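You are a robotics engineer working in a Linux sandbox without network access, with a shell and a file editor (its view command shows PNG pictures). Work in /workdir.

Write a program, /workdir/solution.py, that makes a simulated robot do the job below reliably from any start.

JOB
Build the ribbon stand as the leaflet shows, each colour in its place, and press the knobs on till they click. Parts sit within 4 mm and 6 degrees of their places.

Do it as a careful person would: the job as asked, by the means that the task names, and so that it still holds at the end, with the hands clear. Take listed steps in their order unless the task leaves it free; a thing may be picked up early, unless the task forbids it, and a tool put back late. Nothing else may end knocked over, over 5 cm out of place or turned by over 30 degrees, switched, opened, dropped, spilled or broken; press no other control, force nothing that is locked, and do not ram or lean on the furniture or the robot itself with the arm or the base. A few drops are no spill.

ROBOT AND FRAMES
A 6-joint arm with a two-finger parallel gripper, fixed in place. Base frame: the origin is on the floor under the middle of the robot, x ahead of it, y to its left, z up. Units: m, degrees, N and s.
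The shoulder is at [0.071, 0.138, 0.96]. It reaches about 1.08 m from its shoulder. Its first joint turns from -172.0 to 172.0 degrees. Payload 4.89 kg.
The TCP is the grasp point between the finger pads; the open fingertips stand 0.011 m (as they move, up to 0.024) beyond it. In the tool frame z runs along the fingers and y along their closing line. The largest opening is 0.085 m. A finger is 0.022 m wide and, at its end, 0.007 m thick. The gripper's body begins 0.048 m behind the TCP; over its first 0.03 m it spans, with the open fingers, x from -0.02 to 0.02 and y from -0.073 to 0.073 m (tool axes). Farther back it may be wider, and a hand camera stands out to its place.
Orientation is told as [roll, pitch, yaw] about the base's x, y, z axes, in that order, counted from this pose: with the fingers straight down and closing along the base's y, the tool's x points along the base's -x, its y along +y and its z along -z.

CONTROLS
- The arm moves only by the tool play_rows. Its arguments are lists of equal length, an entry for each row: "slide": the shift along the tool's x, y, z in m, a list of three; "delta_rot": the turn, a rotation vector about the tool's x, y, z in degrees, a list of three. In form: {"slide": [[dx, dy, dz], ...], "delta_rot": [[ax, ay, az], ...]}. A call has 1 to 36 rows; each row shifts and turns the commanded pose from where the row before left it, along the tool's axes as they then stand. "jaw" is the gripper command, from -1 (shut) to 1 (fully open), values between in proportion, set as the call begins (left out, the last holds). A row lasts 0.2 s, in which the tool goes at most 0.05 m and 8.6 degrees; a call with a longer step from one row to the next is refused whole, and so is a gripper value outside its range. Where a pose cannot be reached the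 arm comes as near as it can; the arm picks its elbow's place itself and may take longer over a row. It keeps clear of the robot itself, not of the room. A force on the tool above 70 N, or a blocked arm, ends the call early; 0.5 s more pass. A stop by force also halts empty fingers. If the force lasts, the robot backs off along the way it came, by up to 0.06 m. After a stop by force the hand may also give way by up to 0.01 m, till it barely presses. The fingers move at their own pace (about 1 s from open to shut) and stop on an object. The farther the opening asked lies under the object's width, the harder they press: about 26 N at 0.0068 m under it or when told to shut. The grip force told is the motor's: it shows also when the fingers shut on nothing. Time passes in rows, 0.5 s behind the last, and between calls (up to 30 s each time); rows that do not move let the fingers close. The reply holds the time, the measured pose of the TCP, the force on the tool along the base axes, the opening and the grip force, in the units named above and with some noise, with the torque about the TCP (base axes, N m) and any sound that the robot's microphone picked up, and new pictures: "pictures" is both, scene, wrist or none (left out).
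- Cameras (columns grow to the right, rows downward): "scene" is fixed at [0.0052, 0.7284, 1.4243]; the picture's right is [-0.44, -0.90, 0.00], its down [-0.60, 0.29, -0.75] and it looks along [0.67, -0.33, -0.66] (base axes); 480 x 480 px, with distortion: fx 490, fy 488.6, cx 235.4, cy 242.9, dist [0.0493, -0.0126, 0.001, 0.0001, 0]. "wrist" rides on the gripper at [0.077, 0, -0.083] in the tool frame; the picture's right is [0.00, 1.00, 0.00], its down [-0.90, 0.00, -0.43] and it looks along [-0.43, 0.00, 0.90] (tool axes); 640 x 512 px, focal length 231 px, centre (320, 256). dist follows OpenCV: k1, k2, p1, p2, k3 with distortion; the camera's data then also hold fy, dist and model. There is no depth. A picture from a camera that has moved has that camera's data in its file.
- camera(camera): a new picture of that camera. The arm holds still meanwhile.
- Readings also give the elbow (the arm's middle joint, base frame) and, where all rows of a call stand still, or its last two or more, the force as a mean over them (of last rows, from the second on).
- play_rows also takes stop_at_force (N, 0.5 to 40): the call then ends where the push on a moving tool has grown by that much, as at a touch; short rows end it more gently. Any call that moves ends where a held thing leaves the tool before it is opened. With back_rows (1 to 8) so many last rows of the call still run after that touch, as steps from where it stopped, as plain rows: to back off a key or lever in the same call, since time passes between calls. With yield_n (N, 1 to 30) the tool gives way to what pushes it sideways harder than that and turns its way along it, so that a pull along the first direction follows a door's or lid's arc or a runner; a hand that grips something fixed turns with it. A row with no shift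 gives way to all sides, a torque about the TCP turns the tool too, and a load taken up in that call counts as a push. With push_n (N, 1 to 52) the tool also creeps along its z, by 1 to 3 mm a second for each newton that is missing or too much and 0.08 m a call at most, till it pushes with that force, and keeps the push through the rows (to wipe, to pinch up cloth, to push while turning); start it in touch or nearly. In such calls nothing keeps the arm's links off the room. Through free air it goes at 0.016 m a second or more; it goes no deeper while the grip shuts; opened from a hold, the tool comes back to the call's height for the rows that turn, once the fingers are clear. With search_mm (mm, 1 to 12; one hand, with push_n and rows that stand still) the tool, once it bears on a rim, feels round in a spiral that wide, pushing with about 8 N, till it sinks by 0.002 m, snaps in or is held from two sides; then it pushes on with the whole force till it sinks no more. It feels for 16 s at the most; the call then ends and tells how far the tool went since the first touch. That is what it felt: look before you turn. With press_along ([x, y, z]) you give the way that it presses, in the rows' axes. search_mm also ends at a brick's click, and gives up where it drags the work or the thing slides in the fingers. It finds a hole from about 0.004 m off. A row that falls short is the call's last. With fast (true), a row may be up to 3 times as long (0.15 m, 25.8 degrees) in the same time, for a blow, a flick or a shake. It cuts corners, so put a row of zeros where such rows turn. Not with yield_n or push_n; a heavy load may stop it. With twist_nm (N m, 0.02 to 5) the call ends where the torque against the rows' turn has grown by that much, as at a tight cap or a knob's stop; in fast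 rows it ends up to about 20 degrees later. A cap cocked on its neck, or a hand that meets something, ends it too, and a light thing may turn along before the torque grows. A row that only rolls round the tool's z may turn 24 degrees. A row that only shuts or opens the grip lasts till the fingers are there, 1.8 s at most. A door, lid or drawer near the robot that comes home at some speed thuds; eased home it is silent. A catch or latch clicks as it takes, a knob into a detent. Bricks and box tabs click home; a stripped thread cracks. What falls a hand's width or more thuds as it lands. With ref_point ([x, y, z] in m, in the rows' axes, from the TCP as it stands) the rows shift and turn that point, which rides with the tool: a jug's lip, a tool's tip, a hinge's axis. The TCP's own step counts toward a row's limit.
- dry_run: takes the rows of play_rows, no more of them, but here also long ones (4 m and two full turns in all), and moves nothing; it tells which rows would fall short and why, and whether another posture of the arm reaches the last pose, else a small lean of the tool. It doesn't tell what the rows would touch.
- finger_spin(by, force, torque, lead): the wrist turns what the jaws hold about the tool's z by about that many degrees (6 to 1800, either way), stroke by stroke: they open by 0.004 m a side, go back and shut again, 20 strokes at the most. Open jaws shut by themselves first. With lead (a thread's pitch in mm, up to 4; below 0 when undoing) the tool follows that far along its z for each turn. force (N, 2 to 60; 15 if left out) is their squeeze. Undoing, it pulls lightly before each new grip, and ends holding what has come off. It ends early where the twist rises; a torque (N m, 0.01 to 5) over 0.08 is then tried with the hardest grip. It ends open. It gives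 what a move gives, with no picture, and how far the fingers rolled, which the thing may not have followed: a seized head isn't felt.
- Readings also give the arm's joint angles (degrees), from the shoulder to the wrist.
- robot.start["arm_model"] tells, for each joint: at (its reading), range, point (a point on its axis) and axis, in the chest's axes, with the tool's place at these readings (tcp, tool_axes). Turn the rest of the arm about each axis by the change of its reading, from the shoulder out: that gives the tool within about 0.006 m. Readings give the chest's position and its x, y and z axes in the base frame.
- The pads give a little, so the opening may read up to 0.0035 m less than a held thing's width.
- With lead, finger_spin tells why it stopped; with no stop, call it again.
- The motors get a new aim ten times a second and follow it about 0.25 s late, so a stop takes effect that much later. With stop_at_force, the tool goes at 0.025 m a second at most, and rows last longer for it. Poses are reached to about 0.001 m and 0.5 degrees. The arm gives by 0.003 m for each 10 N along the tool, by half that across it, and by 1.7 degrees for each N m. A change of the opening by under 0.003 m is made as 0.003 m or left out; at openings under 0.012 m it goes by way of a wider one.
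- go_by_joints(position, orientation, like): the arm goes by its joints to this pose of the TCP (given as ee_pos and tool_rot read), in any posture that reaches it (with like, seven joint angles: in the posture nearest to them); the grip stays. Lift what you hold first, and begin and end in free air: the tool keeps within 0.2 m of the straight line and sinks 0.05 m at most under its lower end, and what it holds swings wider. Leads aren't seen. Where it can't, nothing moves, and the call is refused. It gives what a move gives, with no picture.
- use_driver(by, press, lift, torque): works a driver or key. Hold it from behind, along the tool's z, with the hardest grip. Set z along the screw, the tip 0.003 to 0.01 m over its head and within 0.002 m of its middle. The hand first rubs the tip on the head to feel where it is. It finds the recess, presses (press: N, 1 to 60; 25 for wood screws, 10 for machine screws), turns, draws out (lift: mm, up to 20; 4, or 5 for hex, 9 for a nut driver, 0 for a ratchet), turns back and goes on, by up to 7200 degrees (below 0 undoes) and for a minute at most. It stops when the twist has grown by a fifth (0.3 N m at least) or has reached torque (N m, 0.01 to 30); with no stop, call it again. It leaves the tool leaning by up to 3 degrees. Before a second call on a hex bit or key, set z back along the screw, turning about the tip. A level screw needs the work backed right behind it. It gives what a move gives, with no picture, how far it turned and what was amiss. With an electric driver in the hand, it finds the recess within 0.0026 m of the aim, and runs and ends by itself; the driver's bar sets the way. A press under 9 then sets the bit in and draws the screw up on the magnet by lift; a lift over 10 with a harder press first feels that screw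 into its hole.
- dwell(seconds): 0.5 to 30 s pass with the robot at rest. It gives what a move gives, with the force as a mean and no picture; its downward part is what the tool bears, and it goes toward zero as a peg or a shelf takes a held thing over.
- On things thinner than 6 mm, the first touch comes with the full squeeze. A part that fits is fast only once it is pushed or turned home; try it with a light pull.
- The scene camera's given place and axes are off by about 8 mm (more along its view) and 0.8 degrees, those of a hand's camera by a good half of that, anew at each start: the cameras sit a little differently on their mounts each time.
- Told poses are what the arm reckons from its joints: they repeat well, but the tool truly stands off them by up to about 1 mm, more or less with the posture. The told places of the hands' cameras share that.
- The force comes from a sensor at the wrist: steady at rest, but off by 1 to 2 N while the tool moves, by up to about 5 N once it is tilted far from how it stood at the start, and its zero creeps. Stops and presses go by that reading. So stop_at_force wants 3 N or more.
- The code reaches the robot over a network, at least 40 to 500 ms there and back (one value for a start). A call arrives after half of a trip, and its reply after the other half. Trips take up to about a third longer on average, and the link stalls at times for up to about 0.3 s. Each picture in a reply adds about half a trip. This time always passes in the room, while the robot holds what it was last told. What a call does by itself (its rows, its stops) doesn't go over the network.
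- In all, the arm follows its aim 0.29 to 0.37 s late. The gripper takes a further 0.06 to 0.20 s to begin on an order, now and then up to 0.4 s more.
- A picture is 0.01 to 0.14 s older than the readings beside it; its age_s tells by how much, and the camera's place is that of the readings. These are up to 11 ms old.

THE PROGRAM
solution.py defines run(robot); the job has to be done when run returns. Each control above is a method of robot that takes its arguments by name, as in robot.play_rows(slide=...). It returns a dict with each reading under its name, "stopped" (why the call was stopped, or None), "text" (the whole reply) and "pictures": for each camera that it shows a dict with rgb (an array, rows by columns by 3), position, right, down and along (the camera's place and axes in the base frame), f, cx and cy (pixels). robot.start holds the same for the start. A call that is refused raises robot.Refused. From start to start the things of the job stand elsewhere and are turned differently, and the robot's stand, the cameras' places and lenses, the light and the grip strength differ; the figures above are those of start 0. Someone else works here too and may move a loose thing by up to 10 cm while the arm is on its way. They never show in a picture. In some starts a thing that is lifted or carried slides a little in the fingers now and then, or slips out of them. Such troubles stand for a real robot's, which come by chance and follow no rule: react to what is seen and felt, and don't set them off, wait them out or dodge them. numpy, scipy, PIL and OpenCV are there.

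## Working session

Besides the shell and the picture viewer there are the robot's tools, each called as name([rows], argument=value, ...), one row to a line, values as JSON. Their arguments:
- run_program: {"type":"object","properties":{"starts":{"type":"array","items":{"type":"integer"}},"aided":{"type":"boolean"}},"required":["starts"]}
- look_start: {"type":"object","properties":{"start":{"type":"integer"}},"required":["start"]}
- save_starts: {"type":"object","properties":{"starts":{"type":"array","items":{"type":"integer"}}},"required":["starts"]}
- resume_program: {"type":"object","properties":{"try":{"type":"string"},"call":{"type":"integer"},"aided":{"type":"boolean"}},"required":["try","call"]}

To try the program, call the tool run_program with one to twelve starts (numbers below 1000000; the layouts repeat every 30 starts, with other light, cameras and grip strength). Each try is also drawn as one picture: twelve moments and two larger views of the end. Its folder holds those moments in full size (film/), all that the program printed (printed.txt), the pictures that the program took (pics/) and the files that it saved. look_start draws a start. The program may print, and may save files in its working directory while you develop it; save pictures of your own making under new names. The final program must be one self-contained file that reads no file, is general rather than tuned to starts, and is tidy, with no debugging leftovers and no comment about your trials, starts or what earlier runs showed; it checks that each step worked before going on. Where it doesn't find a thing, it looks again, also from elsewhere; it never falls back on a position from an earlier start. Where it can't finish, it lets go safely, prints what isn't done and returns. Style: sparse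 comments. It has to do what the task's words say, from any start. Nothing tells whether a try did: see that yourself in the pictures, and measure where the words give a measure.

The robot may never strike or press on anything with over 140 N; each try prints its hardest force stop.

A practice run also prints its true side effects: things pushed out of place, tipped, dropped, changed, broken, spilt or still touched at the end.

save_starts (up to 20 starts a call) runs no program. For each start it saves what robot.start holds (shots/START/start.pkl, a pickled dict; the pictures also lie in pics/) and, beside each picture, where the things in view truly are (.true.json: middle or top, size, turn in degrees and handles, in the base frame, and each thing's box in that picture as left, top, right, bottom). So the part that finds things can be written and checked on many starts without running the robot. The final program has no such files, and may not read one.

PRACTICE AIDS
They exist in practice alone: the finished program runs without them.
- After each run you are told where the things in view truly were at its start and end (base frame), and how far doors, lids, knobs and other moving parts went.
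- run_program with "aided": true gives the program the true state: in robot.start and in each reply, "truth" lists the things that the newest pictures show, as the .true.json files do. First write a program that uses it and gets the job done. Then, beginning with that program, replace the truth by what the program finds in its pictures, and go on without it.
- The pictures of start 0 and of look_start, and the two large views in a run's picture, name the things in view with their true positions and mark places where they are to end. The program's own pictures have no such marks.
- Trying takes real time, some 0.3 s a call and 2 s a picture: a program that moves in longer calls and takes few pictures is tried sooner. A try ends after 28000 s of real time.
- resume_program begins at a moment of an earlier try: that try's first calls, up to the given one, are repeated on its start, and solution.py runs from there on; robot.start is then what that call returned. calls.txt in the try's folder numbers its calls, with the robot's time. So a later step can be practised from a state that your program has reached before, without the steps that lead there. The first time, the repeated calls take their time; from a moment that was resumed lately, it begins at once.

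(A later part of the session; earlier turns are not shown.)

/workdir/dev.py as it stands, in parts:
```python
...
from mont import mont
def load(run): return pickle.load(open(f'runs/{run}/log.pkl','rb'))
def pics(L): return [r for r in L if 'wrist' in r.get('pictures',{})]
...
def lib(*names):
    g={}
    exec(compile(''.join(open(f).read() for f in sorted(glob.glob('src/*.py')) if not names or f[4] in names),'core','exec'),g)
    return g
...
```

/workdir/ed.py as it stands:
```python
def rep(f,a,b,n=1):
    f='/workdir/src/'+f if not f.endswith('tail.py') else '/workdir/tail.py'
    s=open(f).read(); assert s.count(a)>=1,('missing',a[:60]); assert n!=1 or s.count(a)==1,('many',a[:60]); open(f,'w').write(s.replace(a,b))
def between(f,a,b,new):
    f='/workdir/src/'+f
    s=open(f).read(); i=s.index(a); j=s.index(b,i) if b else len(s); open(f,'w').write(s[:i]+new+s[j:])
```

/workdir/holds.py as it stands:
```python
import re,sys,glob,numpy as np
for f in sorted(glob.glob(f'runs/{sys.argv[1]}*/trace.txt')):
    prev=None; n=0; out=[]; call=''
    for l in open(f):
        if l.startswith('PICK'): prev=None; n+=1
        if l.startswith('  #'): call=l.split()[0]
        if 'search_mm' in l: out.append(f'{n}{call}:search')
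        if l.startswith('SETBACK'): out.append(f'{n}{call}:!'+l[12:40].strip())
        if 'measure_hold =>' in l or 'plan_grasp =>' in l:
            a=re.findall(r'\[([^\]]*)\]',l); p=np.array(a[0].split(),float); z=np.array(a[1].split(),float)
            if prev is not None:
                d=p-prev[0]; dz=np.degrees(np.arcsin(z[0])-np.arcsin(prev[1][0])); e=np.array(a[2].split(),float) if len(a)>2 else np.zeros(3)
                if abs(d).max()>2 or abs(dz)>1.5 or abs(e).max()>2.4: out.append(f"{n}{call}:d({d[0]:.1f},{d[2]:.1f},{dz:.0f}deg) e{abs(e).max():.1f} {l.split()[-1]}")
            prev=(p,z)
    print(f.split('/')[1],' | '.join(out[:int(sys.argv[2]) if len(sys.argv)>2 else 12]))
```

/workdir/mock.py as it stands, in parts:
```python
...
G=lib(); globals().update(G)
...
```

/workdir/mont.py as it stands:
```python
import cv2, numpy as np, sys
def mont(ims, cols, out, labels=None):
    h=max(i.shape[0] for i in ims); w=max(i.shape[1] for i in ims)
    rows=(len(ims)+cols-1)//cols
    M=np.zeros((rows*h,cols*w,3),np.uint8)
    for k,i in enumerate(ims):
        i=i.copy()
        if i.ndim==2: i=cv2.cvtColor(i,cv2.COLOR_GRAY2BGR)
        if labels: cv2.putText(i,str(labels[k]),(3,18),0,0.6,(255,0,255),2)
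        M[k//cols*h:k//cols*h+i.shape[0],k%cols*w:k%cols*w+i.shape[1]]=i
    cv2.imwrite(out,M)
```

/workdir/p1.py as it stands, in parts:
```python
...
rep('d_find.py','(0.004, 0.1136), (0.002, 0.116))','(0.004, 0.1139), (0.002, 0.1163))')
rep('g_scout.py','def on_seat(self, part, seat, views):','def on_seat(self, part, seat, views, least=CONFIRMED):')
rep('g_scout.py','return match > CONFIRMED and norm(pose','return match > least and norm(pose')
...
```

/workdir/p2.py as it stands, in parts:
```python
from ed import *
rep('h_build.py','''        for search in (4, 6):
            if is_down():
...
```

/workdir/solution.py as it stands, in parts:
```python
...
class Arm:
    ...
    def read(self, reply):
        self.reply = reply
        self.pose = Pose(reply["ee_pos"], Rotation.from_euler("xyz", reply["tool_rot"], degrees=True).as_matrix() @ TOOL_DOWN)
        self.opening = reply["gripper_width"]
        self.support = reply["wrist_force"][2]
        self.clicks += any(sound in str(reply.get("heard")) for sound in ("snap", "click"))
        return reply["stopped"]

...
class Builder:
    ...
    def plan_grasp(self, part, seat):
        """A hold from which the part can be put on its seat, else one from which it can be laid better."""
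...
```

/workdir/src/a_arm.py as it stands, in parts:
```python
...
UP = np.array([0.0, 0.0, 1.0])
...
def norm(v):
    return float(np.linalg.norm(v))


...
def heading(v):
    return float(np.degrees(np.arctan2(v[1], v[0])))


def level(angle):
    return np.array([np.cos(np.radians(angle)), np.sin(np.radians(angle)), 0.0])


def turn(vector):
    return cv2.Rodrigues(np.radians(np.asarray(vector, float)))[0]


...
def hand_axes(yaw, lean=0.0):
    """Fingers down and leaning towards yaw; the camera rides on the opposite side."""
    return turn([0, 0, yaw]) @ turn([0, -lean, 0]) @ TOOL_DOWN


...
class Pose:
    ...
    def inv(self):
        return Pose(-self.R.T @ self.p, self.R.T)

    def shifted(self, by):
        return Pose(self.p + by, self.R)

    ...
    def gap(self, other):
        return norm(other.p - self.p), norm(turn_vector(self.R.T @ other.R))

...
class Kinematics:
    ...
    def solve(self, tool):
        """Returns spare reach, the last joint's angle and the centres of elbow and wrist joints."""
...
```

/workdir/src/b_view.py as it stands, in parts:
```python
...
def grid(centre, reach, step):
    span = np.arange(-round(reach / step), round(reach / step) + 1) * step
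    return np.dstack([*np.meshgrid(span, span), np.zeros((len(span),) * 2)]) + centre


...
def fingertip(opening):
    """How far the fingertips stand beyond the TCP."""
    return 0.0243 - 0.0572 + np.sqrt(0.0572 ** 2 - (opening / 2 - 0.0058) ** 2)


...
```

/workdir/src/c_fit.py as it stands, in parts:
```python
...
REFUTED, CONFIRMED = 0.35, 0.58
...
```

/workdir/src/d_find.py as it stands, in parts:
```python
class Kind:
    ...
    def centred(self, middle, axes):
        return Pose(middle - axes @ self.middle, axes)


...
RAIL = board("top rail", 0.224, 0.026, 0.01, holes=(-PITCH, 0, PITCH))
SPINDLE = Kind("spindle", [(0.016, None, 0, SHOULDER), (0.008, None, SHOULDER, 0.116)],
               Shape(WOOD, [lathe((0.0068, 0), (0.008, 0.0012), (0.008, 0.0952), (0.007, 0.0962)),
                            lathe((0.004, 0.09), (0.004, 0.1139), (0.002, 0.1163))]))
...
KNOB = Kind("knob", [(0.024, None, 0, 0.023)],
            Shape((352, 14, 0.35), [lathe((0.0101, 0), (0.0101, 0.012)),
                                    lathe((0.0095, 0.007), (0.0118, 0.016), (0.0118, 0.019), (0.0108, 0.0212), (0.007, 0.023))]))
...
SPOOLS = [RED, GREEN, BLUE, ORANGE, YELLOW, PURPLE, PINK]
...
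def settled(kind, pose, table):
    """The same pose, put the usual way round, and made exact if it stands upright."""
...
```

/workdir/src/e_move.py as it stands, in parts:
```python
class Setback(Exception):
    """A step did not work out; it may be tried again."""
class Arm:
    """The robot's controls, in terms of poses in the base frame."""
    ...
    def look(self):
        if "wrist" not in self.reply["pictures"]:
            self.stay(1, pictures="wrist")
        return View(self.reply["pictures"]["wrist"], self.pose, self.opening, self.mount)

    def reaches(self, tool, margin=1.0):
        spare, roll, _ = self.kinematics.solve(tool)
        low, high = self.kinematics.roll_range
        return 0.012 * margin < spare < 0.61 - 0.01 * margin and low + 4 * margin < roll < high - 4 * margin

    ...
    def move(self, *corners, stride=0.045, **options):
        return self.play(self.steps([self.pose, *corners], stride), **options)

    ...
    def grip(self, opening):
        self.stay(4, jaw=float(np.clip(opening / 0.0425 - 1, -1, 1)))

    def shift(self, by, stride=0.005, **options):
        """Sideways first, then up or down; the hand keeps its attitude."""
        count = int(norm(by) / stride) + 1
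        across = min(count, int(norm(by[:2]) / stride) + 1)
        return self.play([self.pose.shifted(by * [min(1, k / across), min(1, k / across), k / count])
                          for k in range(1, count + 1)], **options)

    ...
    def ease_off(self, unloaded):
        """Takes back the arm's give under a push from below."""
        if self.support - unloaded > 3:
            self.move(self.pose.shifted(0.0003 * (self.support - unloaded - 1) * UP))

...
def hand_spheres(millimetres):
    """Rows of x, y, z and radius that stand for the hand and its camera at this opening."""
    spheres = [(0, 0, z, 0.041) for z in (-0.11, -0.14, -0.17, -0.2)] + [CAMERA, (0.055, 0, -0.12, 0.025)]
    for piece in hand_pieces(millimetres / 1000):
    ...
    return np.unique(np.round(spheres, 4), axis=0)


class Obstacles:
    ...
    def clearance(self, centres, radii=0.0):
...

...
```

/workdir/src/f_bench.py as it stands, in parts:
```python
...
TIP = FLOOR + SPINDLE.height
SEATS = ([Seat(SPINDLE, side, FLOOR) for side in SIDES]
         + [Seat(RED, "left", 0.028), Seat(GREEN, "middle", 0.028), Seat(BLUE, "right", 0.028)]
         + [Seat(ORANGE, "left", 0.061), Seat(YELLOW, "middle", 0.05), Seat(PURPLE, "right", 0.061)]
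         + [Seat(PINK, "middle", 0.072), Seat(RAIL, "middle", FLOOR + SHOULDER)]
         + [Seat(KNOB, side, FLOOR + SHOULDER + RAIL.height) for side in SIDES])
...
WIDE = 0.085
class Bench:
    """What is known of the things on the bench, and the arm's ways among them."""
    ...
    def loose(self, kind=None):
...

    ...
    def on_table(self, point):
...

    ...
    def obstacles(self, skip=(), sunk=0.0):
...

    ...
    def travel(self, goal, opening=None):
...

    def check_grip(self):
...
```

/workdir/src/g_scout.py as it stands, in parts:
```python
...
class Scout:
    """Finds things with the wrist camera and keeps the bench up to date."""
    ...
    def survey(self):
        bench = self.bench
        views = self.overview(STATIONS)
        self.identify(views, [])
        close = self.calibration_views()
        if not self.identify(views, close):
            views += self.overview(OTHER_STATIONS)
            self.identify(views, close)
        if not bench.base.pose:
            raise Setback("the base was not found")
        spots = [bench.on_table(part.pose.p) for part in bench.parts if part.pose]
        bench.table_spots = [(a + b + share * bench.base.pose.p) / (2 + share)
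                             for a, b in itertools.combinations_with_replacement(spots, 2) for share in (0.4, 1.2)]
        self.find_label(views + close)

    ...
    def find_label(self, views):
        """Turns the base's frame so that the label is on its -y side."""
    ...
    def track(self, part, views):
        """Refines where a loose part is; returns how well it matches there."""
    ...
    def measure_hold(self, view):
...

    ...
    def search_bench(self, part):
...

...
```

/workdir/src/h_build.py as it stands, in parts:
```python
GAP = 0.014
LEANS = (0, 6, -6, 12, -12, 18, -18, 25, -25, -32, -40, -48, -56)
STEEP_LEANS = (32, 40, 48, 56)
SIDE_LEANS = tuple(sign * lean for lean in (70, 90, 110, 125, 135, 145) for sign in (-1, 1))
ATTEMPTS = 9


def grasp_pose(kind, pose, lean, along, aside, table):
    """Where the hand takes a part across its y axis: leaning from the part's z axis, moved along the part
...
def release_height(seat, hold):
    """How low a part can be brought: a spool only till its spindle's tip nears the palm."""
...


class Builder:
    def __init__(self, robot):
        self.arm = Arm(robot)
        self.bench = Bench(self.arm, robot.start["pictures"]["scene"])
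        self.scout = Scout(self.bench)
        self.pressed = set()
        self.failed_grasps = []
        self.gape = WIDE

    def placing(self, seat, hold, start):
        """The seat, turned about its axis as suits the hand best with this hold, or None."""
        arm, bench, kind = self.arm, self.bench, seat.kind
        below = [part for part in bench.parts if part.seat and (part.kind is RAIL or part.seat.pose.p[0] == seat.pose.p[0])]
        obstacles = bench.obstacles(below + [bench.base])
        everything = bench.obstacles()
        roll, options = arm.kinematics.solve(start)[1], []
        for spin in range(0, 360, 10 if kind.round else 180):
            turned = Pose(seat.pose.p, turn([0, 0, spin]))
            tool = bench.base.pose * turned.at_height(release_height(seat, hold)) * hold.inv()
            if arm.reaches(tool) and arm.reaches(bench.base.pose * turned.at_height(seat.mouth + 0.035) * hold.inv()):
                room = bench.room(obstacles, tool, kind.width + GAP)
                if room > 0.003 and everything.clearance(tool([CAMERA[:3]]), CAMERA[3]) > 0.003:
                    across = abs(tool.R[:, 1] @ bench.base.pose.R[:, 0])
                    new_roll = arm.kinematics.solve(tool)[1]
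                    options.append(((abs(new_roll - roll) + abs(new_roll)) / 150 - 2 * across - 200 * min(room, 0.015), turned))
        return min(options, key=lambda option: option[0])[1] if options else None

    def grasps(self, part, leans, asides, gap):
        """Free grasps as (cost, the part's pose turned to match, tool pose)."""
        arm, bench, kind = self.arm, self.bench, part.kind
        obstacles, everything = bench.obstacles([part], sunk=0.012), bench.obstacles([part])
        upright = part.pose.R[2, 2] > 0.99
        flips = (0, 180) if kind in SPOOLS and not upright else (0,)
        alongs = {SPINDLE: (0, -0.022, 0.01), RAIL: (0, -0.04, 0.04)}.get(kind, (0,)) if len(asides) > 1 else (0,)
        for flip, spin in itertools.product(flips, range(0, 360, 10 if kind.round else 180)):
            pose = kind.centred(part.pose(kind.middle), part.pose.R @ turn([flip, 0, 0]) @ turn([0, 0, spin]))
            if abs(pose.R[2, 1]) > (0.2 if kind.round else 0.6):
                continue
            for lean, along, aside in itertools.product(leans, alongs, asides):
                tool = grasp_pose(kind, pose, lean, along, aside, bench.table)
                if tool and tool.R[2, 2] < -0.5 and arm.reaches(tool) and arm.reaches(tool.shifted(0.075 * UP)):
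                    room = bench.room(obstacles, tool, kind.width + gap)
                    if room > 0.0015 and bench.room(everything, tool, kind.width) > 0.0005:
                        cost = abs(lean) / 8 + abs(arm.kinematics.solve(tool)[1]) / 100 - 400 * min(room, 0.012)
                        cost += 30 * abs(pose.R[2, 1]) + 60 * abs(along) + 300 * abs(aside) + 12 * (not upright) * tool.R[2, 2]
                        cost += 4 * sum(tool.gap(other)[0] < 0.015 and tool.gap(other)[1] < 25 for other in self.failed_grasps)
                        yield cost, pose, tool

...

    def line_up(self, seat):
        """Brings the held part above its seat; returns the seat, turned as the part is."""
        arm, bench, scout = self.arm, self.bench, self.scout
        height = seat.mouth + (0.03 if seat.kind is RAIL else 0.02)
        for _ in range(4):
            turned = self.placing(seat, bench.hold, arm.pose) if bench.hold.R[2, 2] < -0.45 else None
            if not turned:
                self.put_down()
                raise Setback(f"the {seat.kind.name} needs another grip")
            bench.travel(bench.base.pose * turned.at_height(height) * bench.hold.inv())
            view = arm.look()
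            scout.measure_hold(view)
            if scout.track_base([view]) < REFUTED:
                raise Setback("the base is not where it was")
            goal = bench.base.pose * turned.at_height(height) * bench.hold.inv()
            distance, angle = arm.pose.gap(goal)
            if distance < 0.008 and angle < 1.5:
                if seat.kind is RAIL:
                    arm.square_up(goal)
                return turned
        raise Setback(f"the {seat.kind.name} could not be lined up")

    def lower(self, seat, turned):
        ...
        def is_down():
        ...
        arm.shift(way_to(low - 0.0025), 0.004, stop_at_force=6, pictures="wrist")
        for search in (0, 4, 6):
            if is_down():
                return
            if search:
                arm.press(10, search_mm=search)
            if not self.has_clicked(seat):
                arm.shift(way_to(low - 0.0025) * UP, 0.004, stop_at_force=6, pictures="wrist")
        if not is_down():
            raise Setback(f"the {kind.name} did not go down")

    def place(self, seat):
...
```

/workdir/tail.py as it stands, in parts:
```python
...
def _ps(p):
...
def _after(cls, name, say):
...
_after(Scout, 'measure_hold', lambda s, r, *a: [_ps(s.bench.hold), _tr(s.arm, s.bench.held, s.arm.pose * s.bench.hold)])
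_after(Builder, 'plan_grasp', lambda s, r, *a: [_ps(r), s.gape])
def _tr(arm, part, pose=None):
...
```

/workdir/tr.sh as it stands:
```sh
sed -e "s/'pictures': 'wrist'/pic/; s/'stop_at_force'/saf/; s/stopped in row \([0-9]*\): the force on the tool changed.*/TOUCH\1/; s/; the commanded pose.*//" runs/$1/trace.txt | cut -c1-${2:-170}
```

View /workdir/v/a.png

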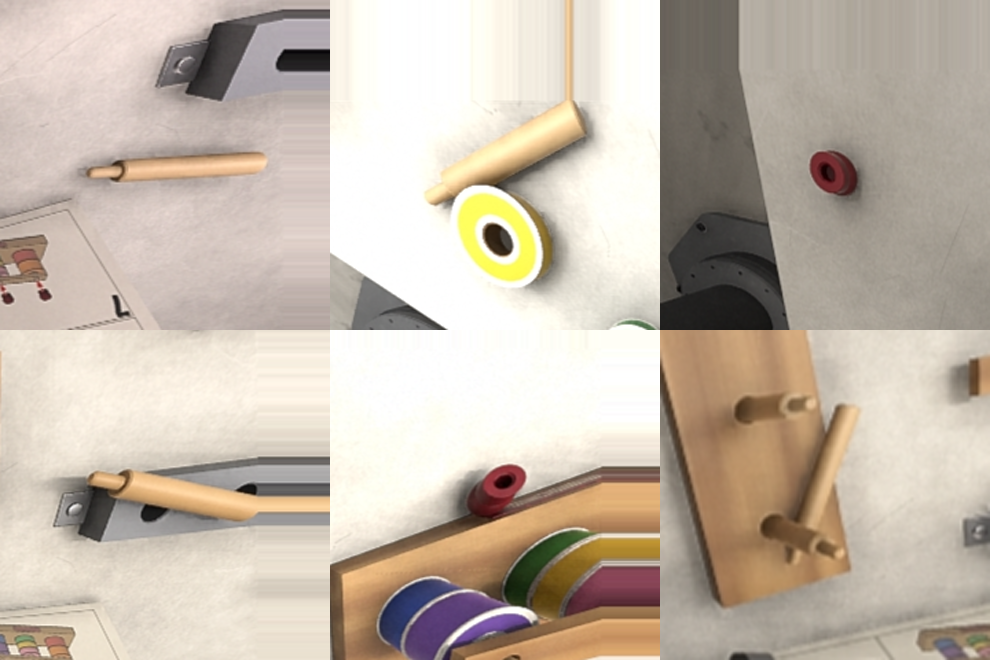

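```bash
cd /workdir && sh tr.sh 011_start22 200 | awk '/DROP knob/{n=1} n' | grep -v "fit track\|on_seat" | sed -n '5,48p' | cut -c1-175; cat > replay.py <<'E'
"""Replays a run with its own solution.py and saves the bench at each failed plan_grasp."""
import sys,pickle,os,numpy as np
class End(BaseException): pass
def state(b):
    P=lambda p:None if p is None else (p.p,p.R)
    return dict(start={k:v for k,v in b.arm.robot.start.items()},table=b.table,base=P(b.base.pose),spots=b.table_spots,arm=P(b.arm.pose),opening=b.arm.opening,
      parts=[(P(p.pose),G['SEATS'].index(p.seat) if p.seat else None) for p in b.parts],fixtures={k:(P(p),s) for k,(p,s) in b.fixtures.items()})
for run in sys.argv[1:]:
    L=pickle.load(open(f'runs/{run}/log.pkl','rb')); G={}; exec(compile(open(f'runs/{run}/solution.py').read(),'s','exec'),G)
    class R:
        start=L[0]; k=0; Refused=KeyError
        def play_rows(s,**kw): s.k+=1; return L[s.k]
    f=G['Builder'].plan_grasp
    def g(self,part,seat):
        try: return f(self,part,seat)
        except G['Setback']:
            pickle.dump((state(self.bench),self.bench.parts.index(part),G['SEATS'].index(seat)),open(f'cases/{run}.pkl','wb')); raise End
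    G['Builder'].plan_grasp=g
    try: G['_run'](R())
    except End: print(run,'saved')
    del L
E
mkdir -p cases; OMP_NUM_THREADS=1 python3 replay.py 011_start17 011_start19 011_start22 011_start24 011_start25 | grep saved; cat mock.py
```

```text
SETBACK the knob is not in the fingers
RECOVER
  #168 t538.4 n4 {'jaw': -0.11} [0.3212, 0.5786, 0.8618] [0.2, 0.1, 43.7] F [-0.5, -0.54, -0.64] w 0.038 
  #169 t540.5 n6 {pic} [0.321, 0.5786, 0.9245] [0.2, 0.1, 43.7] F [-0.38, -0.53, -0.01] w 0.038 
  #170 t545.0 n19 {pic, 'jaw': 1.0} [0.2894, 0.6048, 0.9374] [0.2, -10.0, -39.1] F [-0.41, -1.08, -0.76] w 0.0847 
  #171 t550.6 n24 {pic, 'jaw': 1.0} [0.304, 0.5416, 0.9381] [-0.1, -9.8, 65.8] F [-0.7, -0.56, 0.54] w 0.0847 
  #172 t556.0 n23 {pic, 'jaw': 1.0} [0.3624, 0.5715, 0.9388] [0.1, -9.9, 170.4] F [-0.03, -0.48, 0.44] w 0.0847 
SEARCH ('knob', None)   
    clouds => [([102.0, 686.0, 755.0], 253), ([519.0, 478.0, 769.0], 19)]
    find_fallen 0.96 [ 99.7 687.2 762.4] z[-0.005  0.006 -1.   ] yaw-48.4
  #173 t564.5 n36 {pic, 'jaw': 1.0} [0.1438, 0.6682, 0.9065] [-3.2, -7.2, 1.5] F [-0.6, -0.4, -0.7] w 0.0847 
  #174 t567.4 n11 {pic, 'jaw': 1.0} [0.1182, 0.6796, 0.8208] [0.3, -9.9, -18.5] F [-0.42, 0.01, -0.78] w 0.0847 
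  #175 t573.8 n28 {pic, 'jaw': 1.0} [0.103, 0.7052, 0.8206] [0.0, -9.9, 86.7] F [-0.63, -0.85, 0.29] w 0.0847 
  #176 t580.2 n28 {pic, 'jaw': 1.0} [0.083, 0.6824, 0.82] [0.0, -9.8, -168.8] F [0.09, -0.29, -0.08] w 0.0847 
    clouds => [([100.0, 688.0, 754.0], 177)]
    find_fallen 0.92 [100.1 687.5 762.5] z[-0.003  0.002 -1.   ] yaw-27.4
    search => True [100.1 687.5 762.5] z[-0.003  0.002 -1.   ] yaw-27.4 ERR [ 1.  -0.5  0. ] tilt 180/180
PICK 
    plan_grasp => [ 6.1  0.  10.5] z[-0.819 -0.     0.574] yaw0.0 0.031
  #177 t589.5 n31 {pic, 'jaw': 1.0} [0.0931, 0.6974, 0.8241] [1.1, 54.8, 124.0] F [-0.1, -0.83, -2.6] w 0.0847 
  #178 t593.3 n15 {saf: 6, pic, 'jaw': -0.27} [0.095, 0.698, 0.7634] [0.9, 54.7, 123.8] F [0.32, -0.51, -2.76] w 0.0315 
  #179 t595.4 n4 {'jaw': -1.0} [0.0951, 0.6981, 0.7635] [0.9, 54.7, 123.8] F [0.23, -0.53, -2.7] w 0.0236 
  #180 t597.1 n5 {pic} [0.0949, 0.6981, 0.7934] [0.9, 54.7, 123.8] F [0.0, -0.99, -3.08] w 0.0236 
    measure_hold => [ 6.3  0.3 10.5] z[-0.818 -0.008  0.576] yaw0.9 ERR [ 1.3 -1.3 -1. ] tilt 180/179
PLACE 
PUT_DOWN
  #181 t600.1 n11 {saf: 4} [0.0949, 0.6975, 0.7635] [0.9, 54.7, 123.8] F [0.7, -0.5, -1.9] w 0.0236 TOUCH10
  #182 t601.8 n4 {'jaw': -0.27} [0.0949, 0.6975, 0.7636] [0.9, 54.7, 123.8] F [0.82, -0.42, -2.68] w 0.0312 
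SETBACK the knob needs another grip
RECOVER
  #183 t604.5 n10 {pic} [0.0942, 0.6972, 0.8991] [0.9, 54.7, 123.8] F [0.32, -0.62, -2.81] w 0.0312 
  #184 t611.5 n31 {pic, 'jaw': 1.0} [0.0558, 0.7103, 0.9381] [-0.2, -9.9, -17.6] F [-0.29, -0.53, -0.22] w 0.0851 
  #185 t617.1 n24 {pic, 'jaw': 1.0} [0.0921, 0.6561, 0.9377] [0.0, -10.2, 87.2] F [-0.19, -0.46, 0.9] w 0.0851 
  #186 t622.5 n23 {pic, 'jaw': 1.0} [0.1347, 0.706, 0.9379] [0.0, -9.9, -167.8] F [-0.06, -0.36, 0.29] w 0.0851 
SEARCH ('knob', None)   
    clouds => [([101.0, 687.0, 754.0], 174)]
    find_fallen 0.97 [100.9 687.3 763. ] z[ 0.     0.004 -1.   ] yaw-92.9
  #187 t631.1 n36 {pic, 'jaw': 1.0} [0.1199, 0.6823, 0.9054] [-2.1, -8.7, -7.2] F [0.0, -0.7, -0.4] w 0.0851 
  #188 t633.5 n8 {pic, 'jaw': 1.0} [0.1185, 0.681, 0.8208] [0.0, -10.1, -18.6] F [-0.07, 0.03, -0.67] w 0.0851 
  #189 t639.9 n28 {pic, 'jaw': 1.0} [0.1023, 0.7062, 0.82] [-0.1, -10.0, 86.4] F [-0.44, -0.41, 0.48] w 0.0851 
  #190 t646.3 n28 {pic, 'jaw': 1.0} [0.0824, 0.6836, 0.8203] [-0.2, -10.1, -168.2] F [-0.11, -0.52, -0.2] w 0.0851 
    clouds => [([101.0, 687.0, 754.0], 179)]
    find_fallen 0.92 [101.  687.4 762.6] z[-0.002  0.001 -1.   ] yaw-20.6
    search => True [101.  687.4 762.6] z[-0.002  0.001 -1.   ] yaw-20.6 ERR [ 1.  -0.6  0.1] tilt 180/180
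011_start17 saved
011_start19 saved
011_start22 saved
011_start24 saved
011_start25 saved
from dev import *
import time
G=lib(); globals().update(G)
class Mock:
    class Refused(Exception): pass
    def __init__(s,n):
        s.start=pickle.load(open(f'shots/{n}/start.pkl','rb')); r=s.start
        s.pose=Pose(r['ee_pos'],Rotation.from_euler('xyz',r['tool_rot'],degrees=True).as_matrix()@TOOL_DOWN); s.w=.085; s.rows=0
        s.T=[]
        for f in glob.glob(f'shots/{n}/pics/*.true.json'):
            j=json.load(open(f)); j=j if isinstance(j,list) else j.get('things',j)
            for t in j:
                if all(t['centre']!=u['centre'] for u in s.T): s.T.append(t)
    def play_rows(s,slide,delta_rot,jaw=None,**k):
        assert len(slide)<=36
        for a,b in zip(slide,delta_rot):
            assert norm(a)<=.05 and norm(b)<=8.6,(a,b)
            s.pose=s.pose*Pose(a,turn(b)); s.rows+=1
        if jaw is not None: s.w=max((jaw+1)*.0425,s.B.bench.held.kind.width if s.B.bench.held else 0)
        return dict(ee_pos=s.pose.p,tool_rot=Rotation.from_matrix(s.pose.R@TOOL_DOWN).as_euler('xyz',degrees=True),gripper_width=s.w,wrist_force=[0,0,0],stopped=None,pictures={},heard='snap')
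def setup(n):
    m=Mock(n); B=m.B=Builder(m); b=B.bench; B.arm.look=lambda:None
    sc=B.scout; sc.track=lambda *a:1; sc.track_base=lambda *a:1; sc.measure_hold=lambda *a:1; sc.on_seat=lambda *a:1
    for t in m.T:
        nm=t['name'].replace(' ribbon',''); p=Pose([*t['centre'][:2],t['foot_top_z'][0]],turn([0,0,t['yaw']]))
        if 'base' in nm: b.base.pose=p
        elif nm=='leaflet':
            R=p.R if p.R[:,1]@p.p>0 else p.R@turn([0,0,180])
            b.fixtures['leaflet']=(Pose(t['centre'],R@turn([60,0,0])),LEAFLET)
        else:
            for q in b.parts:
                if q.kind.name==nm and not q.pose: q.pose=Pose(p.p) if q.kind.round else p; break
    rail=b.loose(RAIL)[0].pose; sp=[q.pose.p for q in b.loose(SPINDLE) if q.pose]
    if rail: b.fixtures['rest']=(rail,REST)
    if sp: b.fixtures['rack']=(Pose(np.mean(sp,0),turn([0,0,heading(sp[-1]-sp[0])])),RACK)
    spots=[b.on_table(p.pose.p) for p in b.parts if p.pose]
    b.table_spots=[(x+y+s*b.base.pose.p)/(2+s) for x,y in itertools.combinations_with_replacement(spots,2) for s in (.4,1.2)]
    return m,B
if __name__=='__main__':
  for n in range(int(sys.argv[1]),30,2):
    t0=time.time(); m,B=setup(n); b=B.bench; out=[]
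    nv=[len(B.scout.overview(STATIONS)),len(B.scout.calibration_views()),len(B.scout.overview(OTHER_STATIONS))]
    for seat in SEATS:
        if not any(p.pose for p in b.loose(seat.kind)):
            p=b.loose(seat.kind)[0]; p.seat=seat; b.set_base(b.base.pose); out.append('-'); continue
        try:
            B.pick(seat); h=b.hold; B.place(seat)
            d=release_height(seat,h)-seat.pose.p[2]
            out.append(f"{-np.degrees(np.arcsin(h.R[0,2])):.0f}".replace('-0','0')+(f"/{d*1e3:.0f}" if d>.003 else ''))
        except Setback as e: out.append(str(e)); break
    print(n,nv,' '.join(out),m.rows,round(time.time()-t0),'' if 'leaflet' in b.fixtures else 'noleaf',flush=True)
```

```bash
cd /workdir && sh tr.sh 011_start26 200 | awk '/DROP spindle/{n=1} n' | grep -v "fit track\|'jaw': 1.0\|on_seat =>" | sed -n '1,64p' | cut -c1-165
```

```text
DROP spindle 2 18
  #17 t78.3 n4  [0.4106, 0.6878, 0.8717] [0.2, 0.3, 75.6] F [-0.02, 0.03, -0.05] w 0.0156 
  #18 t80.1 n5 {'jaw': -0.53} [0.4301, 0.6595, 0.8716] [0.1, 0.2, 60.3] F [0.3, -0.09, 0.18] w 0.0204 
  #19 t82.2 n4 {'jaw': -1.0} [0.4295, 0.6601, 0.874] [0.7, 0.0, 60.4] F [-1.69, 0.83, 3.72] w 0.0168 
  #20 t86.3 n16 {pic} [0.5258, 0.516, 0.8709] [-0.2, -0.5, -18.5] F [0.62, 0.95, 3.06] w 0.0161 
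    measure_hold => [-0.7  0.7 81.5] z[ 0.004 -0.004 -1.   ] yaw179.9 ERR [10.6 -4.9 26.4] tilt 1/30
  #21 t88.6 n6 {saf: 6} [0.5257, 0.5166, 0.8702] [-0.3, -0.8, -18.5] F [0.3, 0.2, 1.2] w 0.0161 TOUCH3
  #22 t89.8 n14 {saf: 6, pic} [0.524, 0.5179, 0.8696] [-0.4, -0.7, -18.6] F [0.5, -0.5, 0.1] w 0.0161 TOUCH3
    measure_hold => [-0.7  1.4 81.5] z[ 0.003 -0.006 -1.   ] yaw179.9 ERR [11.  -4.6 25.1] tilt 1/32
  #23 t92.2 n14 {saf: 6, pic} [0.5226, 0.5175, 0.8693] [-0.3, -0.5, -18.7] F [0.1, -0.6, 0.4] w 0.0161 TOUCH3
    measure_hold => [-0.7  1.5 81.5] z[ 0.003 -0.007 -1.   ] yaw179.9 ERR [12.6 -4.8 24.8] tilt 1/33
  #24 t102.7 n6 {'push_n': 10, 'search_mm': 4} [0.5269, 0.5169, 0.8021] [0.3, 4.6, -19.5] F [1.12, -0.22, 3.61] w 0.0156 the tool went since the first touch: [0.0027
  #25 t105.2 n8 {saf: 6, pic} [0.5261, 0.5173, 0.8216] [0.3, 4.7, -19.6] F [-0.12, -0.31, 0.21] w 0.0156 
  #26 t107.4 n4 {'jaw': -0.29} [0.5261, 0.5173, 0.8215] [0.3, 4.7, -19.6] F [-0.22, -0.22, 0.39] w 0.0305 
  #27 t109.8 n8 {pic} [0.526, 0.5172, 0.9244] [0.3, 4.7, -19.6] F [-0.39, 0.05, 0.37] w 0.0305 
    fit on_seat 0.14 moved [ 1.   2.3 -0. ] [ 0.4 -0.2 -0. ] -> [526.7 519.2 744. ] z[-0.004 -0.007  1.   ] yaw-128.4
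SETBACK the spindle was not seen in its place
RECOVER
  #28 t111.4 n3 {pic} [0.5259, 0.5172, 0.9253] [0.3, 4.7, -19.6] F [-0.2, 0.44, 0.04] w 0.0305 
    fit on_seat 0.13 moved [1.9 0.9 0.1] [ 0.5 -0.7  0. ] -> [527.6 517.8 744.2] z[-0.013 -0.008  1.   ] yaw-128.4
    fit on_seat 0.14 moved [ 0.8  0.6 -0.1] [-0.2  0.   0. ] -> [471.8 448.5 743.9] z[0.001 0.004 1.   ] yaw-128.4
    fit on_seat 0.16 moved [-0.2 -0.3  0.3] [ 0.1 -0.2 -0. ] -> [416.1 378.7 744.3] z[-0.003 -0.002  1.   ] yaw-128.4
SEARCH ('spindle', None)   
    clouds => [([466.0, 545.0, 776.0], 98), ([643.0, 276.0, 772.0], 47)]
    find_fallen 0.44 [417.1 569.2 777. ] z[ 0.909 -0.416 -0.022] yaw155.4
    clouds => [([463.0, 548.0, 775.0], 142)]
    find_fallen 0.22 [464.  551.6 858.7] z[-0.025 -0.039 -0.999] yaw57.6
    find_fallen 0.18 [663.6 233.7 744.3] z[-0.393  0.779  0.488] yaw116.8
    clouds => []
    find_fallen 0.08 [639.4 293.  800.7] z[ 0.279 -0.819 -0.501] yaw108.8
    search => False None [([0.329, 0.774, 0.798], 0), ([0.368, 0.735, 0.798], 0), ([0.501, 0.531, 0.776], 90)]
PICK 
    plan_grasp => [ 0.   0.  81.3] z[ 0.  0. -1.] yaw180.0 0.03
  #41 t185.9 n17 {saf: 6, pic, 'jaw': -0.29} [0.3677, 0.7348, 0.8225] [-0.2, 0.2, 89.7] F [-0.61, 0.07, 0.67] w 0.0295 
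  #42 t188.4 n4 {'jaw': -1.0} [0.3677, 0.7348, 0.8226] [-0.2, 0.2, 89.7] F [-0.66, 0.13, 0.89] w 0.0161 
  #43 t190.4 n6 {pic} [0.3675, 0.7345, 0.8667] [-0.2, 0.2, 89.7] F [-0.34, -0.2, 0.21] w 0.0161 
    measure_hold => [-0.9  0.5 82.4] z[ 0.003 -0.004 -1.   ] yaw179.7 ERR [0.4 0.1 0.3] tilt 0/0
PLACE 
  #44 t193.6 n16 {pic} [0.5028, 0.5501, 0.8724] [-0.2, -0.3, 116.7] F [0.1, 0.1, 0.0] w 0.0 stopped in row 11: the held thing left the tool
SETBACK the spindle is not in the fingers
RECOVER
  #45 t196.0 n4 {'jaw': -0.29} [0.5026, 0.5501, 0.8724] [-0.1, -0.2, 116.6] F [-0.37, 0.34, 0.11] w 0.03 
  #46 t197.8 n5 {pic} [0.5023, 0.5497, 0.925] [-0.2, -0.2, 116.6] F [-0.67, -0.16, 0.65] w 0.03 
    fit on_seat 0.14 moved [1.6 0.3 0. ] [-0.  -0.4  0. ] -> [527.2 517.5 744.1] z[-0.008  0.     1.   ] yaw-128.4
    fit on_seat 0.17 moved [-0.2 -0.1  0.4] [-0.3 -0.3 -0. ] -> [470.8 448.1 744.5] z[-0.005  0.006  1.   ] yaw-128.4
    fit on_seat 0.14 moved [-0.5 -0.   0. ] [-0.  0. -0.] -> [415.8 379.1 744.1] z[0.001 0.    1.   ] yaw-128.4
SEARCH ('spindle', None)   
    clouds => [([453.0, 619.0, 798.0], 383), ([464.0, 547.0, 776.0], 87), ([656.0, 436.0, 771.0], 42)]
    find_fallen 0.95 [452.7 618.6 740.1] z[0. 0. 1.] yaw0.0
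    search => True [452.7 618.6 740.1] z[0. 0. 1.] yaw0.0 ERR [-0.3  0.6  0.1] tilt 0/0
    fit on_seat 0.14 moved [1.6 0.3 0. ] [-0.  -0.4  0. ] -> [527.2 517.5 744.1] z[-0.008  0.     1.   ] yaw-128.4
    fit on_seat 0.17 moved [-0.2 -0.1  0.4] [-0.3 -0.3 -0. ] -> [470.8 448.1 744.5] z[-0.005  0.006  1.   ] yaw-128.4
    fit on_seat 0.14 moved [-0.5 -0.   0. ] [-0.  0. -0.] -> [415.8 379.1 744.1] z[0.001 0.    1.   ] yaw-128.4
SEARCH ('spindle', None)   
    clouds => [([464.0, 547.0, 776.0], 87), ([656.0, 436.0, 771.0], 42)]
    find_fallen 0.27 [491.2 533.9 844.7] z[-0.394  0.196 -0.898] yaw-26.5
    clouds => [([462.0, 549.0, 776.0], 135)]
    find_fallen 0.2 [464.3 551.9 858.5] z[-0.009 -0.051 -0.999] yaw79.6
    find_fallen 0.16 [616.5 471.5 805.8] z[ 0.611 -0.539 -0.579] yaw138.6
    clouds => []
    find_fallen 0.14 [588.3 474.2 824.5] z[ 0.716 -0.41  -0.565] yaw150.2
    search => False None [([0.329, 0.774, 0.798], 0), ([0.453, 0.618, 0.798], 0), ([0.501, 0.531, 0.776], 90)]
PICK 
    plan_grasp => [ 0.   0.  81.3] z[ 0.  0. -1.] yaw-180.0 0.03
```

```bash
cd /workdir && cat > case.py <<'E'
from dev import *
import time
G=lib(); globals().update(G)
def case(f):
    s,k,j=pickle.load(open(f,'rb'))
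    class R: start=s['start']
    B=Builder(R()); b=B.bench; P=lambda p:None if p is None else Pose(*p)
    b.table=s['table']; b.base.pose=P(s['base']); b.table_spots=s['spots']; B.arm.pose=P(s['arm']); B.arm.opening=s['opening']
    for p,(pose,seat) in zip(b.parts,s['parts']): p.pose=P(pose); p.seat=None if seat is None else SEATS[seat]
    b.fixtures={k:(P(p),x) for k,(p,x) in s['fixtures'].items()}
    return B,b.parts[k],SEATS[j]
if __name__=='__main__':
  for f in sorted(glob.glob('cases/*.pkl')):
    B,part,seat=case(f); B.gape=part.kind.width+GAP
    g=sorted(B.grasps(part,LEANS+STEEP_LEANS+SIDE_LEANS,(0,-.005,.005),GAP/2),key=lambda o:o[0])
    others=B.bench.obstacles([part],sunk=1)
    print(f,len(g),len(B.bench.table_spots),[round(others.clearance(s[None]),3) for s in sorted(B.bench.table_spots,key=lambda s:-others.clearance(s[None]))[:3]])
E
OMP_NUM_THREADS=1 python3 case.py; for s in 18 22 23 25; do grep -A1 "search => True" runs/011_start$s/trace.txt | grep "search =>" | sed 's/.*ERR//' | tr '\n' ';'; echo; done; sh tr.sh 011_start18 200 | grep -B4 "fingers met" | cut -c1-200
```

```text
cases/011_start17.pkl 0 210 [0.072, 0.069, 0.058]
cases/011_start19.pkl 0 210 [0.055, 0.052, 0.052]
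cases/011_start22.pkl 471 210 [0.272, 0.229, 0.209]
cases/011_start24.pkl 6 210 [0.063, 0.061, 0.061]
cases/011_start25.pkl 2 210 [0.253, 0.241, 0.23]
 [-0.6 -0.1 -0.1] tilt 65/65; [-0.3 -0.6  0.3] tilt 0/0; [-1.  0. -1.] tilt 0/0; [-0.1 -0.3 -0.6] tilt 81/80;
 [ 0.6 -0.4 -0.7] tilt 0/0; [ 0.2 -0.9 -0.2] tilt 0/0; [ 0.2 -0.7 -0.7] tilt 0/180; [ 1.  -0.5  0. ] tilt 180/180; [ 1.  -0.6  0.1] tilt 180/180;
 [ 1.3 -0.7  0.2] tilt 0/0; [ 0.6 -0.6  0.1] tilt 78/80;
 [-0.5  0.1 -0.9] tilt 91/90; [ 0.6 -0.4  0.5] tilt 0/0; [0.1 0.1 1.9] tilt 152/138;
  #49 t176.4 n36 {pic, 'jaw': 1.0} [0.6179, 0.5537, 0.9044] [4.6, 52.5, -44.8] F [0.5, 1.7, 0.9] w 0.0849 
  #50 t178.2 n5 {pic, 'jaw': 1.0} [0.6169, 0.5545, 0.8574] [-0.1, 53.2, -51.2] F [0.53, 1.97, 0.68] w 0.0849 
    fit track 0.79 moved [-0.2  0.   0.1] [0.  0.  0.3] -> [571.2 611.9 746.5] z[ 0.573 -0.704  0.42 ] yaw-50.9
  #51 t182.2 n18 {saf: 6, pic, 'jaw': -0.29} [0.6174, 0.5561, 0.7886] [-0.3, 53.2, -51.5] F [-0.1, 2.7, 2.0] w 0.0304 TOUCH17
SETBACK the fingers met something on the way to the spindle
--
  #56 t208.8 n36 {pic, 'jaw': 1.0} [0.6192, 0.5539, 0.905] [10.7, 57.0, -37.5] F [0.8, 2.0, 0.4] w 0.0851 
  #57 t210.7 n6 {pic, 'jaw': 1.0} [0.6177, 0.554, 0.856] [-0.8, 59.2, -51.8] F [0.62, 2.63, 0.64] w 0.0851 
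    fit track 0.83 moved [-0.3 -0.5 -0. ] [0.  0.  0.2] -> [571.  611.2 746.6] z[ 0.574 -0.704  0.418] yaw-50.8
  #58 t214.7 n17 {saf: 6, pic, 'jaw': -0.29} [0.6169, 0.555, 0.7864] [-0.9, 59.3, -51.9] F [-0.1, 2.8, 0.8] w 0.0304 TOUCH16
SETBACK the fingers met something on the way to the spindle
```

```bash
cd /workdir && cat > p3.py <<'E'
from ed import *
rep('h_build.py','''SIDE_LEANS = tuple(sign * lean for lean in (70, 90, 110, 125, 135, 145) for sign in (-1, 1))
ATTEMPTS = 9
''','''ALL_LEANS = tuple(range(-180, 180, 15)) + (-124, 124)
ASIDES = (0, -0.005, 0.005)
ATTEMPTS = 16
''')
between('h_build.py','class Builder:','    def placing(self','''def resting_lean(kind, hold):
    """The lean of the hand that lays a held part down best, and how awkwardly the part then lies."""
    hand, options = hand_spheres(round(1000 * kind.width)), []
    for lean in range(-56, 41, 2):
        up = hand_axes(0, lean)[2]
        if (hold(kind.surface) @ up).min() - (hand[:, :3] @ up - hand[:, 3] * 1.1).min() < 0.007:
            tilt = np.degrees(np.arccos(np.clip(up @ hold.R[:, 2], -1, 1)))
            awkward = {SPINDLE: abs(tilt - 90), KNOB: min(2 * tilt, 50 + abs(tilt - 85))}.get(kind, 90 - abs(tilt - 90))
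            options.append((awkward + 0.1 * abs(lean), lean))
    return min(options, default=(200, 0))[::-1]


class Builder:
    def __init__(self, robot):
        self.arm = Arm(robot)
        self.bench = Bench(self.arm, robot.start["pictures"]["scene"])
        self.scout = Scout(self.bench)
        self.pressed = set()
        self.failed_grasps = []
        self.misses = 0
        self.gape = WIDE

''')
between('h_build.py','    def grasps(self','    def line_up(self','''    def grasps(self, part, attitude, leans, alongs, asides, gap):
        """Free grasps of a part in this attitude, as (cost, the part's pose turned to match, tool pose)."""
        arm, bench, kind = self.arm, self.bench, part.kind
        obstacles, everything = bench.obstacles([part], sunk=0.012), bench.obstacles([part])
        upright = attitude[2, 2] > 0.99
        flips = (0, 180) if kind in SPOOLS and not upright else (0,)
        for flip, spin in itertools.product(flips, range(0, 360, 10 if kind.round else 180)):
            pose = kind.centred(part.pose(kind.middle), attitude @ turn([flip, 0, 0]) @ turn([0, 0, spin]))
            if abs(pose.R[2, 1]) > (0.2 if kind.round else 0.6):
                continue
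            for lean, along, aside in itertools.product(leans, alongs.get(kind, (0,)), asides):
                tool = grasp_pose(kind, pose, lean, along, aside, bench.table)
                if tool and tool.R[2, 2] < -0.5 and arm.reaches(tool) and arm.reaches(tool.shifted(0.075 * UP)):
                    room = bench.room(obstacles, tool, kind.width + gap)
                    if (room > 0.0015 and bench.room(everything, tool, kind.width) > 0.0005
                            and bench.room(obstacles, tool.shifted(0.04 * UP), kind.width + gap) > 0.0015):
                        cost = abs(lean) / 8 + abs(arm.kinematics.solve(tool)[1]) / 100 - 400 * min(room, 0.012)
                        cost += 30 * abs(pose.R[2, 1]) + 60 * abs(along) + 300 * abs(aside)
                        cost += 12 * (not upright) * (1 + tool.R[2, 2])
                        cost += 4 * sum(np.less(tool.gap(other), (0.015, 25)).all() for other in self.failed_grasps)
                        yield cost, pose, tool

    def grasp_for_seat(self, part, seat):
        """A hold from which the part can be put on its seat, or None."""
        alongs = {SPINDLE: (0, -0.022, 0.01), RAIL: (0, -0.04, 0.04)}
        for *choice, gap in ((LEANS, {}, (0,), GAP), (LEANS + STEEP_LEANS, alongs, ASIDES, GAP / 2)):
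            options = []
            for cost, pose, tool in self.grasps(part, part.pose.R, *choice, gap):
                drop = release_height(seat, tool.inv() * pose) - seat.pose.p[2]
                options.append((cost + 400 * max(0, drop - 0.003), pose, tool))
            tried = []
            for _, pose, tool in sorted(options, key=lambda option: option[0]):
                hold = tool.inv() * pose
                if all(hold.gap(other)[1] > 2 for other in tried):
                    if self.placing(seat, hold, tool):
                        part.pose, self.gape = pose, part.kind.width + gap
                        return hold
                    tried.append(hold)
        return None

    def grasp_for_table(self, part):
        """A hold from which the part can be laid down better, or None. A knob can be taken like a ball."""
        kind, options = part.kind, []
        alongs = {SPINDLE: (-0.022, 0, -0.045, 0.012, -0.066), RAIL: (0, -0.05, 0.05, -0.1, 0.1)}
        for cost, pose, tool in self.grasps(part, part.pose.R, ALL_LEANS, alongs, ASIDES, GAP / 2):
            options.append((cost, tool.inv() * part.pose))
        if kind is KNOB:
            for cost, pose, tool in self.grasps(part, np.eye(3), LEANS[::2], {}, ASIDES, GAP):
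                options.append((cost + 25, tool.inv() * part.pose))
        self.gape = kind.width + GAP / 2
        return min(options, key=lambda option: option[0] + resting_lean(kind, option[1])[1] / 2)[1] if options else None

    def nudge(self, part):
        """Draws a part that cannot be gripped towards open space, with the shut fingertips on top of it."""
        arm, bench = self.arm, self.bench
        surface, obstacles = part.pose(part.kind.surface), bench.obstacles([part], sunk=1)
        top = surface[surface[:, 2] > surface[:, 2].max() - 0.001].mean(0)
        rolls = part.kind.round and abs(part.pose.R[2, 2]) < 0.95
        options = []
        for way in range(0, 360, 15):
            drag = (0.013 if rolls else 0.025) * level(way)
            gain = np.mean([obstacles.clearance(half + drag) for half in np.array_split(surface, 2)])
            for yaw, lean, aside in itertools.product(range(way, way + 360, 90), (0, -15), ASIDES):
                R = hand_axes(yaw, lean)
                tool = Pose(top + aside * R[:, 0] - fingertip(0) * R[:, 2], R)
                stages = [tool, tool.shifted(drag), tool.shifted(0.03 * UP)]
                room = min(bench.room(obstacles, stage, 0) for stage in stages)
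                if room > 0.001 and all(map(arm.reaches, stages)):
                    options.append((gain + min(room, 0.004) - 0.2 * abs(aside) + lean / 1e4, tool, drag))
        if not options:
            raise Setback(f"the {part.kind.name} cannot be reached")
        _, tool, drag = max(options, key=lambda option: option[0])
        self.gape = 0
        arm.grip(0)
        bench.travel(tool.shifted(0.03 * UP))
        unloaded, part.pose = arm.support, None
        if arm.shift(-0.035 * UP, 0.002, stop_at_force=4):
            arm.shift(drag, 0.002, push_n=4, press_along=(-UP @ arm.pose.R).tolist())
            arm.ease_off(unloaded)

    def take(self, part, hold):
        arm, bench, scout, kind = self.arm, self.bench, self.scout, part.kind
        above = (part.pose * hold.inv()).shifted((0.075 if kind is SPINDLE else 0.06) * UP)
        if bench.room(bench.obstacles(), above, WIDE) > 0.004:
            bench.travel(above, WIDE)
        else:
            arm.grip(self.gape)
            bench.travel(above)
        if scout.track(part, [arm.look()]) < REFUTED:
            part.pose = None
            raise Setback(f"the {kind.name} is not where it was")
        grasp = part.pose * hold.inv()
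        if arm.pose.gap(grasp)[1] > 2:
            arm.move(Pose(arm.pose.p, grasp.R))
        if arm.shift(grasp.p - arm.pose.p, opening=self.gape, stop_at_force=6, pictures="wrist"):
            if arm.pose.p[2] - grasp.p[2] > 0.003:
                self.failed_grasps.append(grasp)
                raise Setback(f"the fingers met something on the way to the {kind.name}")
        if scout.track(part, [arm.look()]) < REFUTED or (arm.pose * hold).gap(part.pose)[0] > 0.005:
            part.pose = None
            raise Setback(f"the {kind.name} is not between the fingers")
        bench.held, bench.hold, self.misses = part, arm.pose.inv() * part.pose, 0
        arm.grip(0)
        if arm.opening < kind.width - 0.006:
            self.failed_grasps.append(grasp)
        bench.check_grip()
        rise = 0.045 if kind is SPINDLE else 0.03
        if any(other.seat and norm((other.pose.p - part.pose.p)[:2]) < kind.length / 2 for other in bench.parts):
            rise = max(rise, bench.table + TIP + 0.015 - part.pose(kind.surface)[:, 2].min())
        arm.shift(rise * UP, 0.012, pictures="wrist")
        bench.check_grip()

    def pick(self, seat):
        bench = self.bench
        part = min(bench.loose(seat.kind), key=lambda part: norm(part.pose.p - bench.base.pose.p) if part.pose else 9)
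        if not part.pose:
            self.scout.search_bench(part)
        hold = self.grasp_for_seat(part, seat)
        if hold:
            self.take(part, hold)
            self.scout.measure_hold(self.arm.look())
            return
        hold = self.grasp_for_table(part)
        if hold:
            self.take(part, hold)
            self.put_down()
        else:
            self.nudge(part)
        raise Setback(f"the {part.kind.name} lies awkwardly")

    def resting_place(self, part, hold):
        """A tool pose that lays the held part on open table, where it can be taken up again."""
        arm, bench, kind = self.arm, self.bench, part.kind
        others, lean = bench.obstacles([part], sunk=1), resting_lean(kind, hold)[0]
        spots = sorted(bench.table_spots, key=lambda spot: 0.1 * norm(spot - bench.table_spots.mean(0))
                       - min(others.clearance(spot[None]), 0.12))
        options = []
        for spot, yaw in itertools.product(spots[:60:2], range(0, 360, 20)):
            pose = kind.centred(spot, hand_axes(yaw, lean) @ hold.R)
            pose = pose.shifted((bench.table - pose(kind.surface)[:, 2].min()) * UP)
            tools = [pose * hold.inv()]
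            if abs(pose.R[2, 2]) < 0.7:
                R = hand_axes(heading(-pose.R[:, 2]), -45)
                tools.append(Pose(pose(1.3 * kind.middle) - 0.012 * R[:, 2], R))
            if all(arm.reaches(tool, 2) and arm.reaches(tool.shifted(0.075 * UP), 2) for tool in tools):
                room = min(others.clearance(pose(kind.surface)), *[bench.room(others, tool, self.gape) for tool in tools])
                if room > 0.005:
                    options.append((min(room, 0.06) - abs(arm.kinematics.solve(tools[0])[1]) / 2e4, tools[0]))
        return max(options, key=lambda option: option[0])[1] if options else None

    def put_down(self):
        arm, bench = self.arm, self.bench
        part, tool = bench.held, self.resting_place(bench.held, bench.hold)
        if tool:
            bench.travel(tool.shifted(0.04 * UP))
        unloaded = arm.support
        height = (arm.pose * bench.hold)(part.kind.surface)[:, 2].min() - bench.table
        arm.shift(-(height + 0.004) * UP, 0.003, stop_at_force=4)
        arm.ease_off(unloaded)
        arm.grip(self.gape)
        bench.held = part.pose = None

''')
rep('h_build.py','if bench.hold.R[2, 2] < -0.45 else None','if self.misses < 2 else None')
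rep('h_build.py','''        if not is_down():
            raise''','''        if not is_down():
            self.misses += 1
            raise''')
between('g_scout.py','        spots = [bench.on_table(part.pose.p) for part in bench.parts if part.pose]\n        bench.table_spots','        self.find_label(views + close)','''        hull = cv2.convexHull(np.float32([part.pose.p[:2] for part in bench.parts + [bench.base] if part.pose]))
        spots = grid(bench.base.pose.p, 0.7, 0.02).reshape(-1, 3)
        bench.table_spots = spots[[cv2.pointPolygonTest(hull, tuple(spot[:2]), False) >= 0 for spot in spots]]
''')
rep('tail.py',"_after(Builder, 'plan_grasp', lambda s, r, *a: [_ps(r), s.gape])","""_after(Builder, 'grasp_for_seat', lambda s, r, *a: [_ps(r), s.gape])
_after(Builder, 'grasp_for_table', lambda s, r, *a: [_ps(r), s.gape])
_after(Builder, 'resting_place', lambda s, r, *a: [_ps(r)])""")
E
python3 p3.py && sed -i 's/plan_grasp =>/grasp_for_seat => [/' holds.py && cat > c2.py <<'E'
from case import *
for f in sorted(glob.glob('cases/*.pkl')):
    B,part,seat=case(f); b=B.bench
    hull=cv2.convexHull(np.float32([t['centre'][:2] for t in B.arm.robot.start['truth'] if 'leaf' not in t['name']])); s=grid(b.base.pose.p,.7,.02).reshape(-1,3)
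    b.table_spots=s[[cv2.pointPolygonTest(hull,tuple(x[:2]),False)>=0 for x in s]]
    t=time.time(); h=B.grasp_for_seat(part,seat); t1=time.time(); h2=B.grasp_for_table(part); t2=time.time()
    print(f,h,h2 and (h2.p.round(3),h2.R[:,2].round(2),resting_lean(part.kind,h2)),round(t1-t,1),round(t2-t1,1))
    if h2:
        r=B.resting_place(part,h2); print('   rest',r and r.p,round(time.time()-t2,1))
        if r:
            part.pose=settled(part.kind,r*h2,b.table); h=B.grasp_for_seat(part,seat); print('   then',part.pose.R[:,2].round(2),h and h.R[:,2].round(2))
E
OMP_NUM_THREADS=1 python3 c2.py
```

```text
cases/011_start17.pkl None (array([-0.002,  0.   ,  0.021]), array([ 0.97, -0.  , -0.26]), (14, np.float64(2.399999999999986))) 0.1 0.3
   rest [0.7047 0.5094 0.768 ] 0.7
   then [-0.77  0.64  0.02] [ 0.83  0.   -0.56]
cases/011_start19.pkl None (array([-0.018, -0.   ,  0.034]), array([ 0.87,  0.  , -0.5 ]), (30, np.float64(3.000000000000014))) 0.1 0.2
   rest [0.5153 0.4495 0.7686] 0.5
   then [-0.17  0.98  0.  ] [ 0.83  0.   -0.56]
cases/011_start22.pkl None (array([-0.004,  0.   ,  0.008]), array([ 0.71, -0.  ,  0.71]), (-50, np.float64(55.0))) 0.1 4.9
   rest [0.642  0.3373 0.7598] 0.5
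   then [-0.94 -0.34  0.09] [ 0.74  0.   -0.67]
cases/011_start24.pkl None (array([-0.089, -0.   , -0.016]), array([0.97, 0.  , 0.26]), (-18, np.float64(4.799999999999986))) 0.2 0.5
   rest [0.7544 0.0445 0.7608] 0.9
   then [-0.76 -0.64  0.05] [ 0.74  0.   -0.67]
cases/011_start25.pkl None (array([ 0.003, -0.   ,  0.   ]), array([-0.5 ,  0.  ,  0.87]), (40, np.float64(79.0))) 0.0 0.7
   rest [0.6289 0.2025 0.7614] 0.7
   then [ 0.88  0.32 -0.34] [-0.83  0.   -0.56]
```

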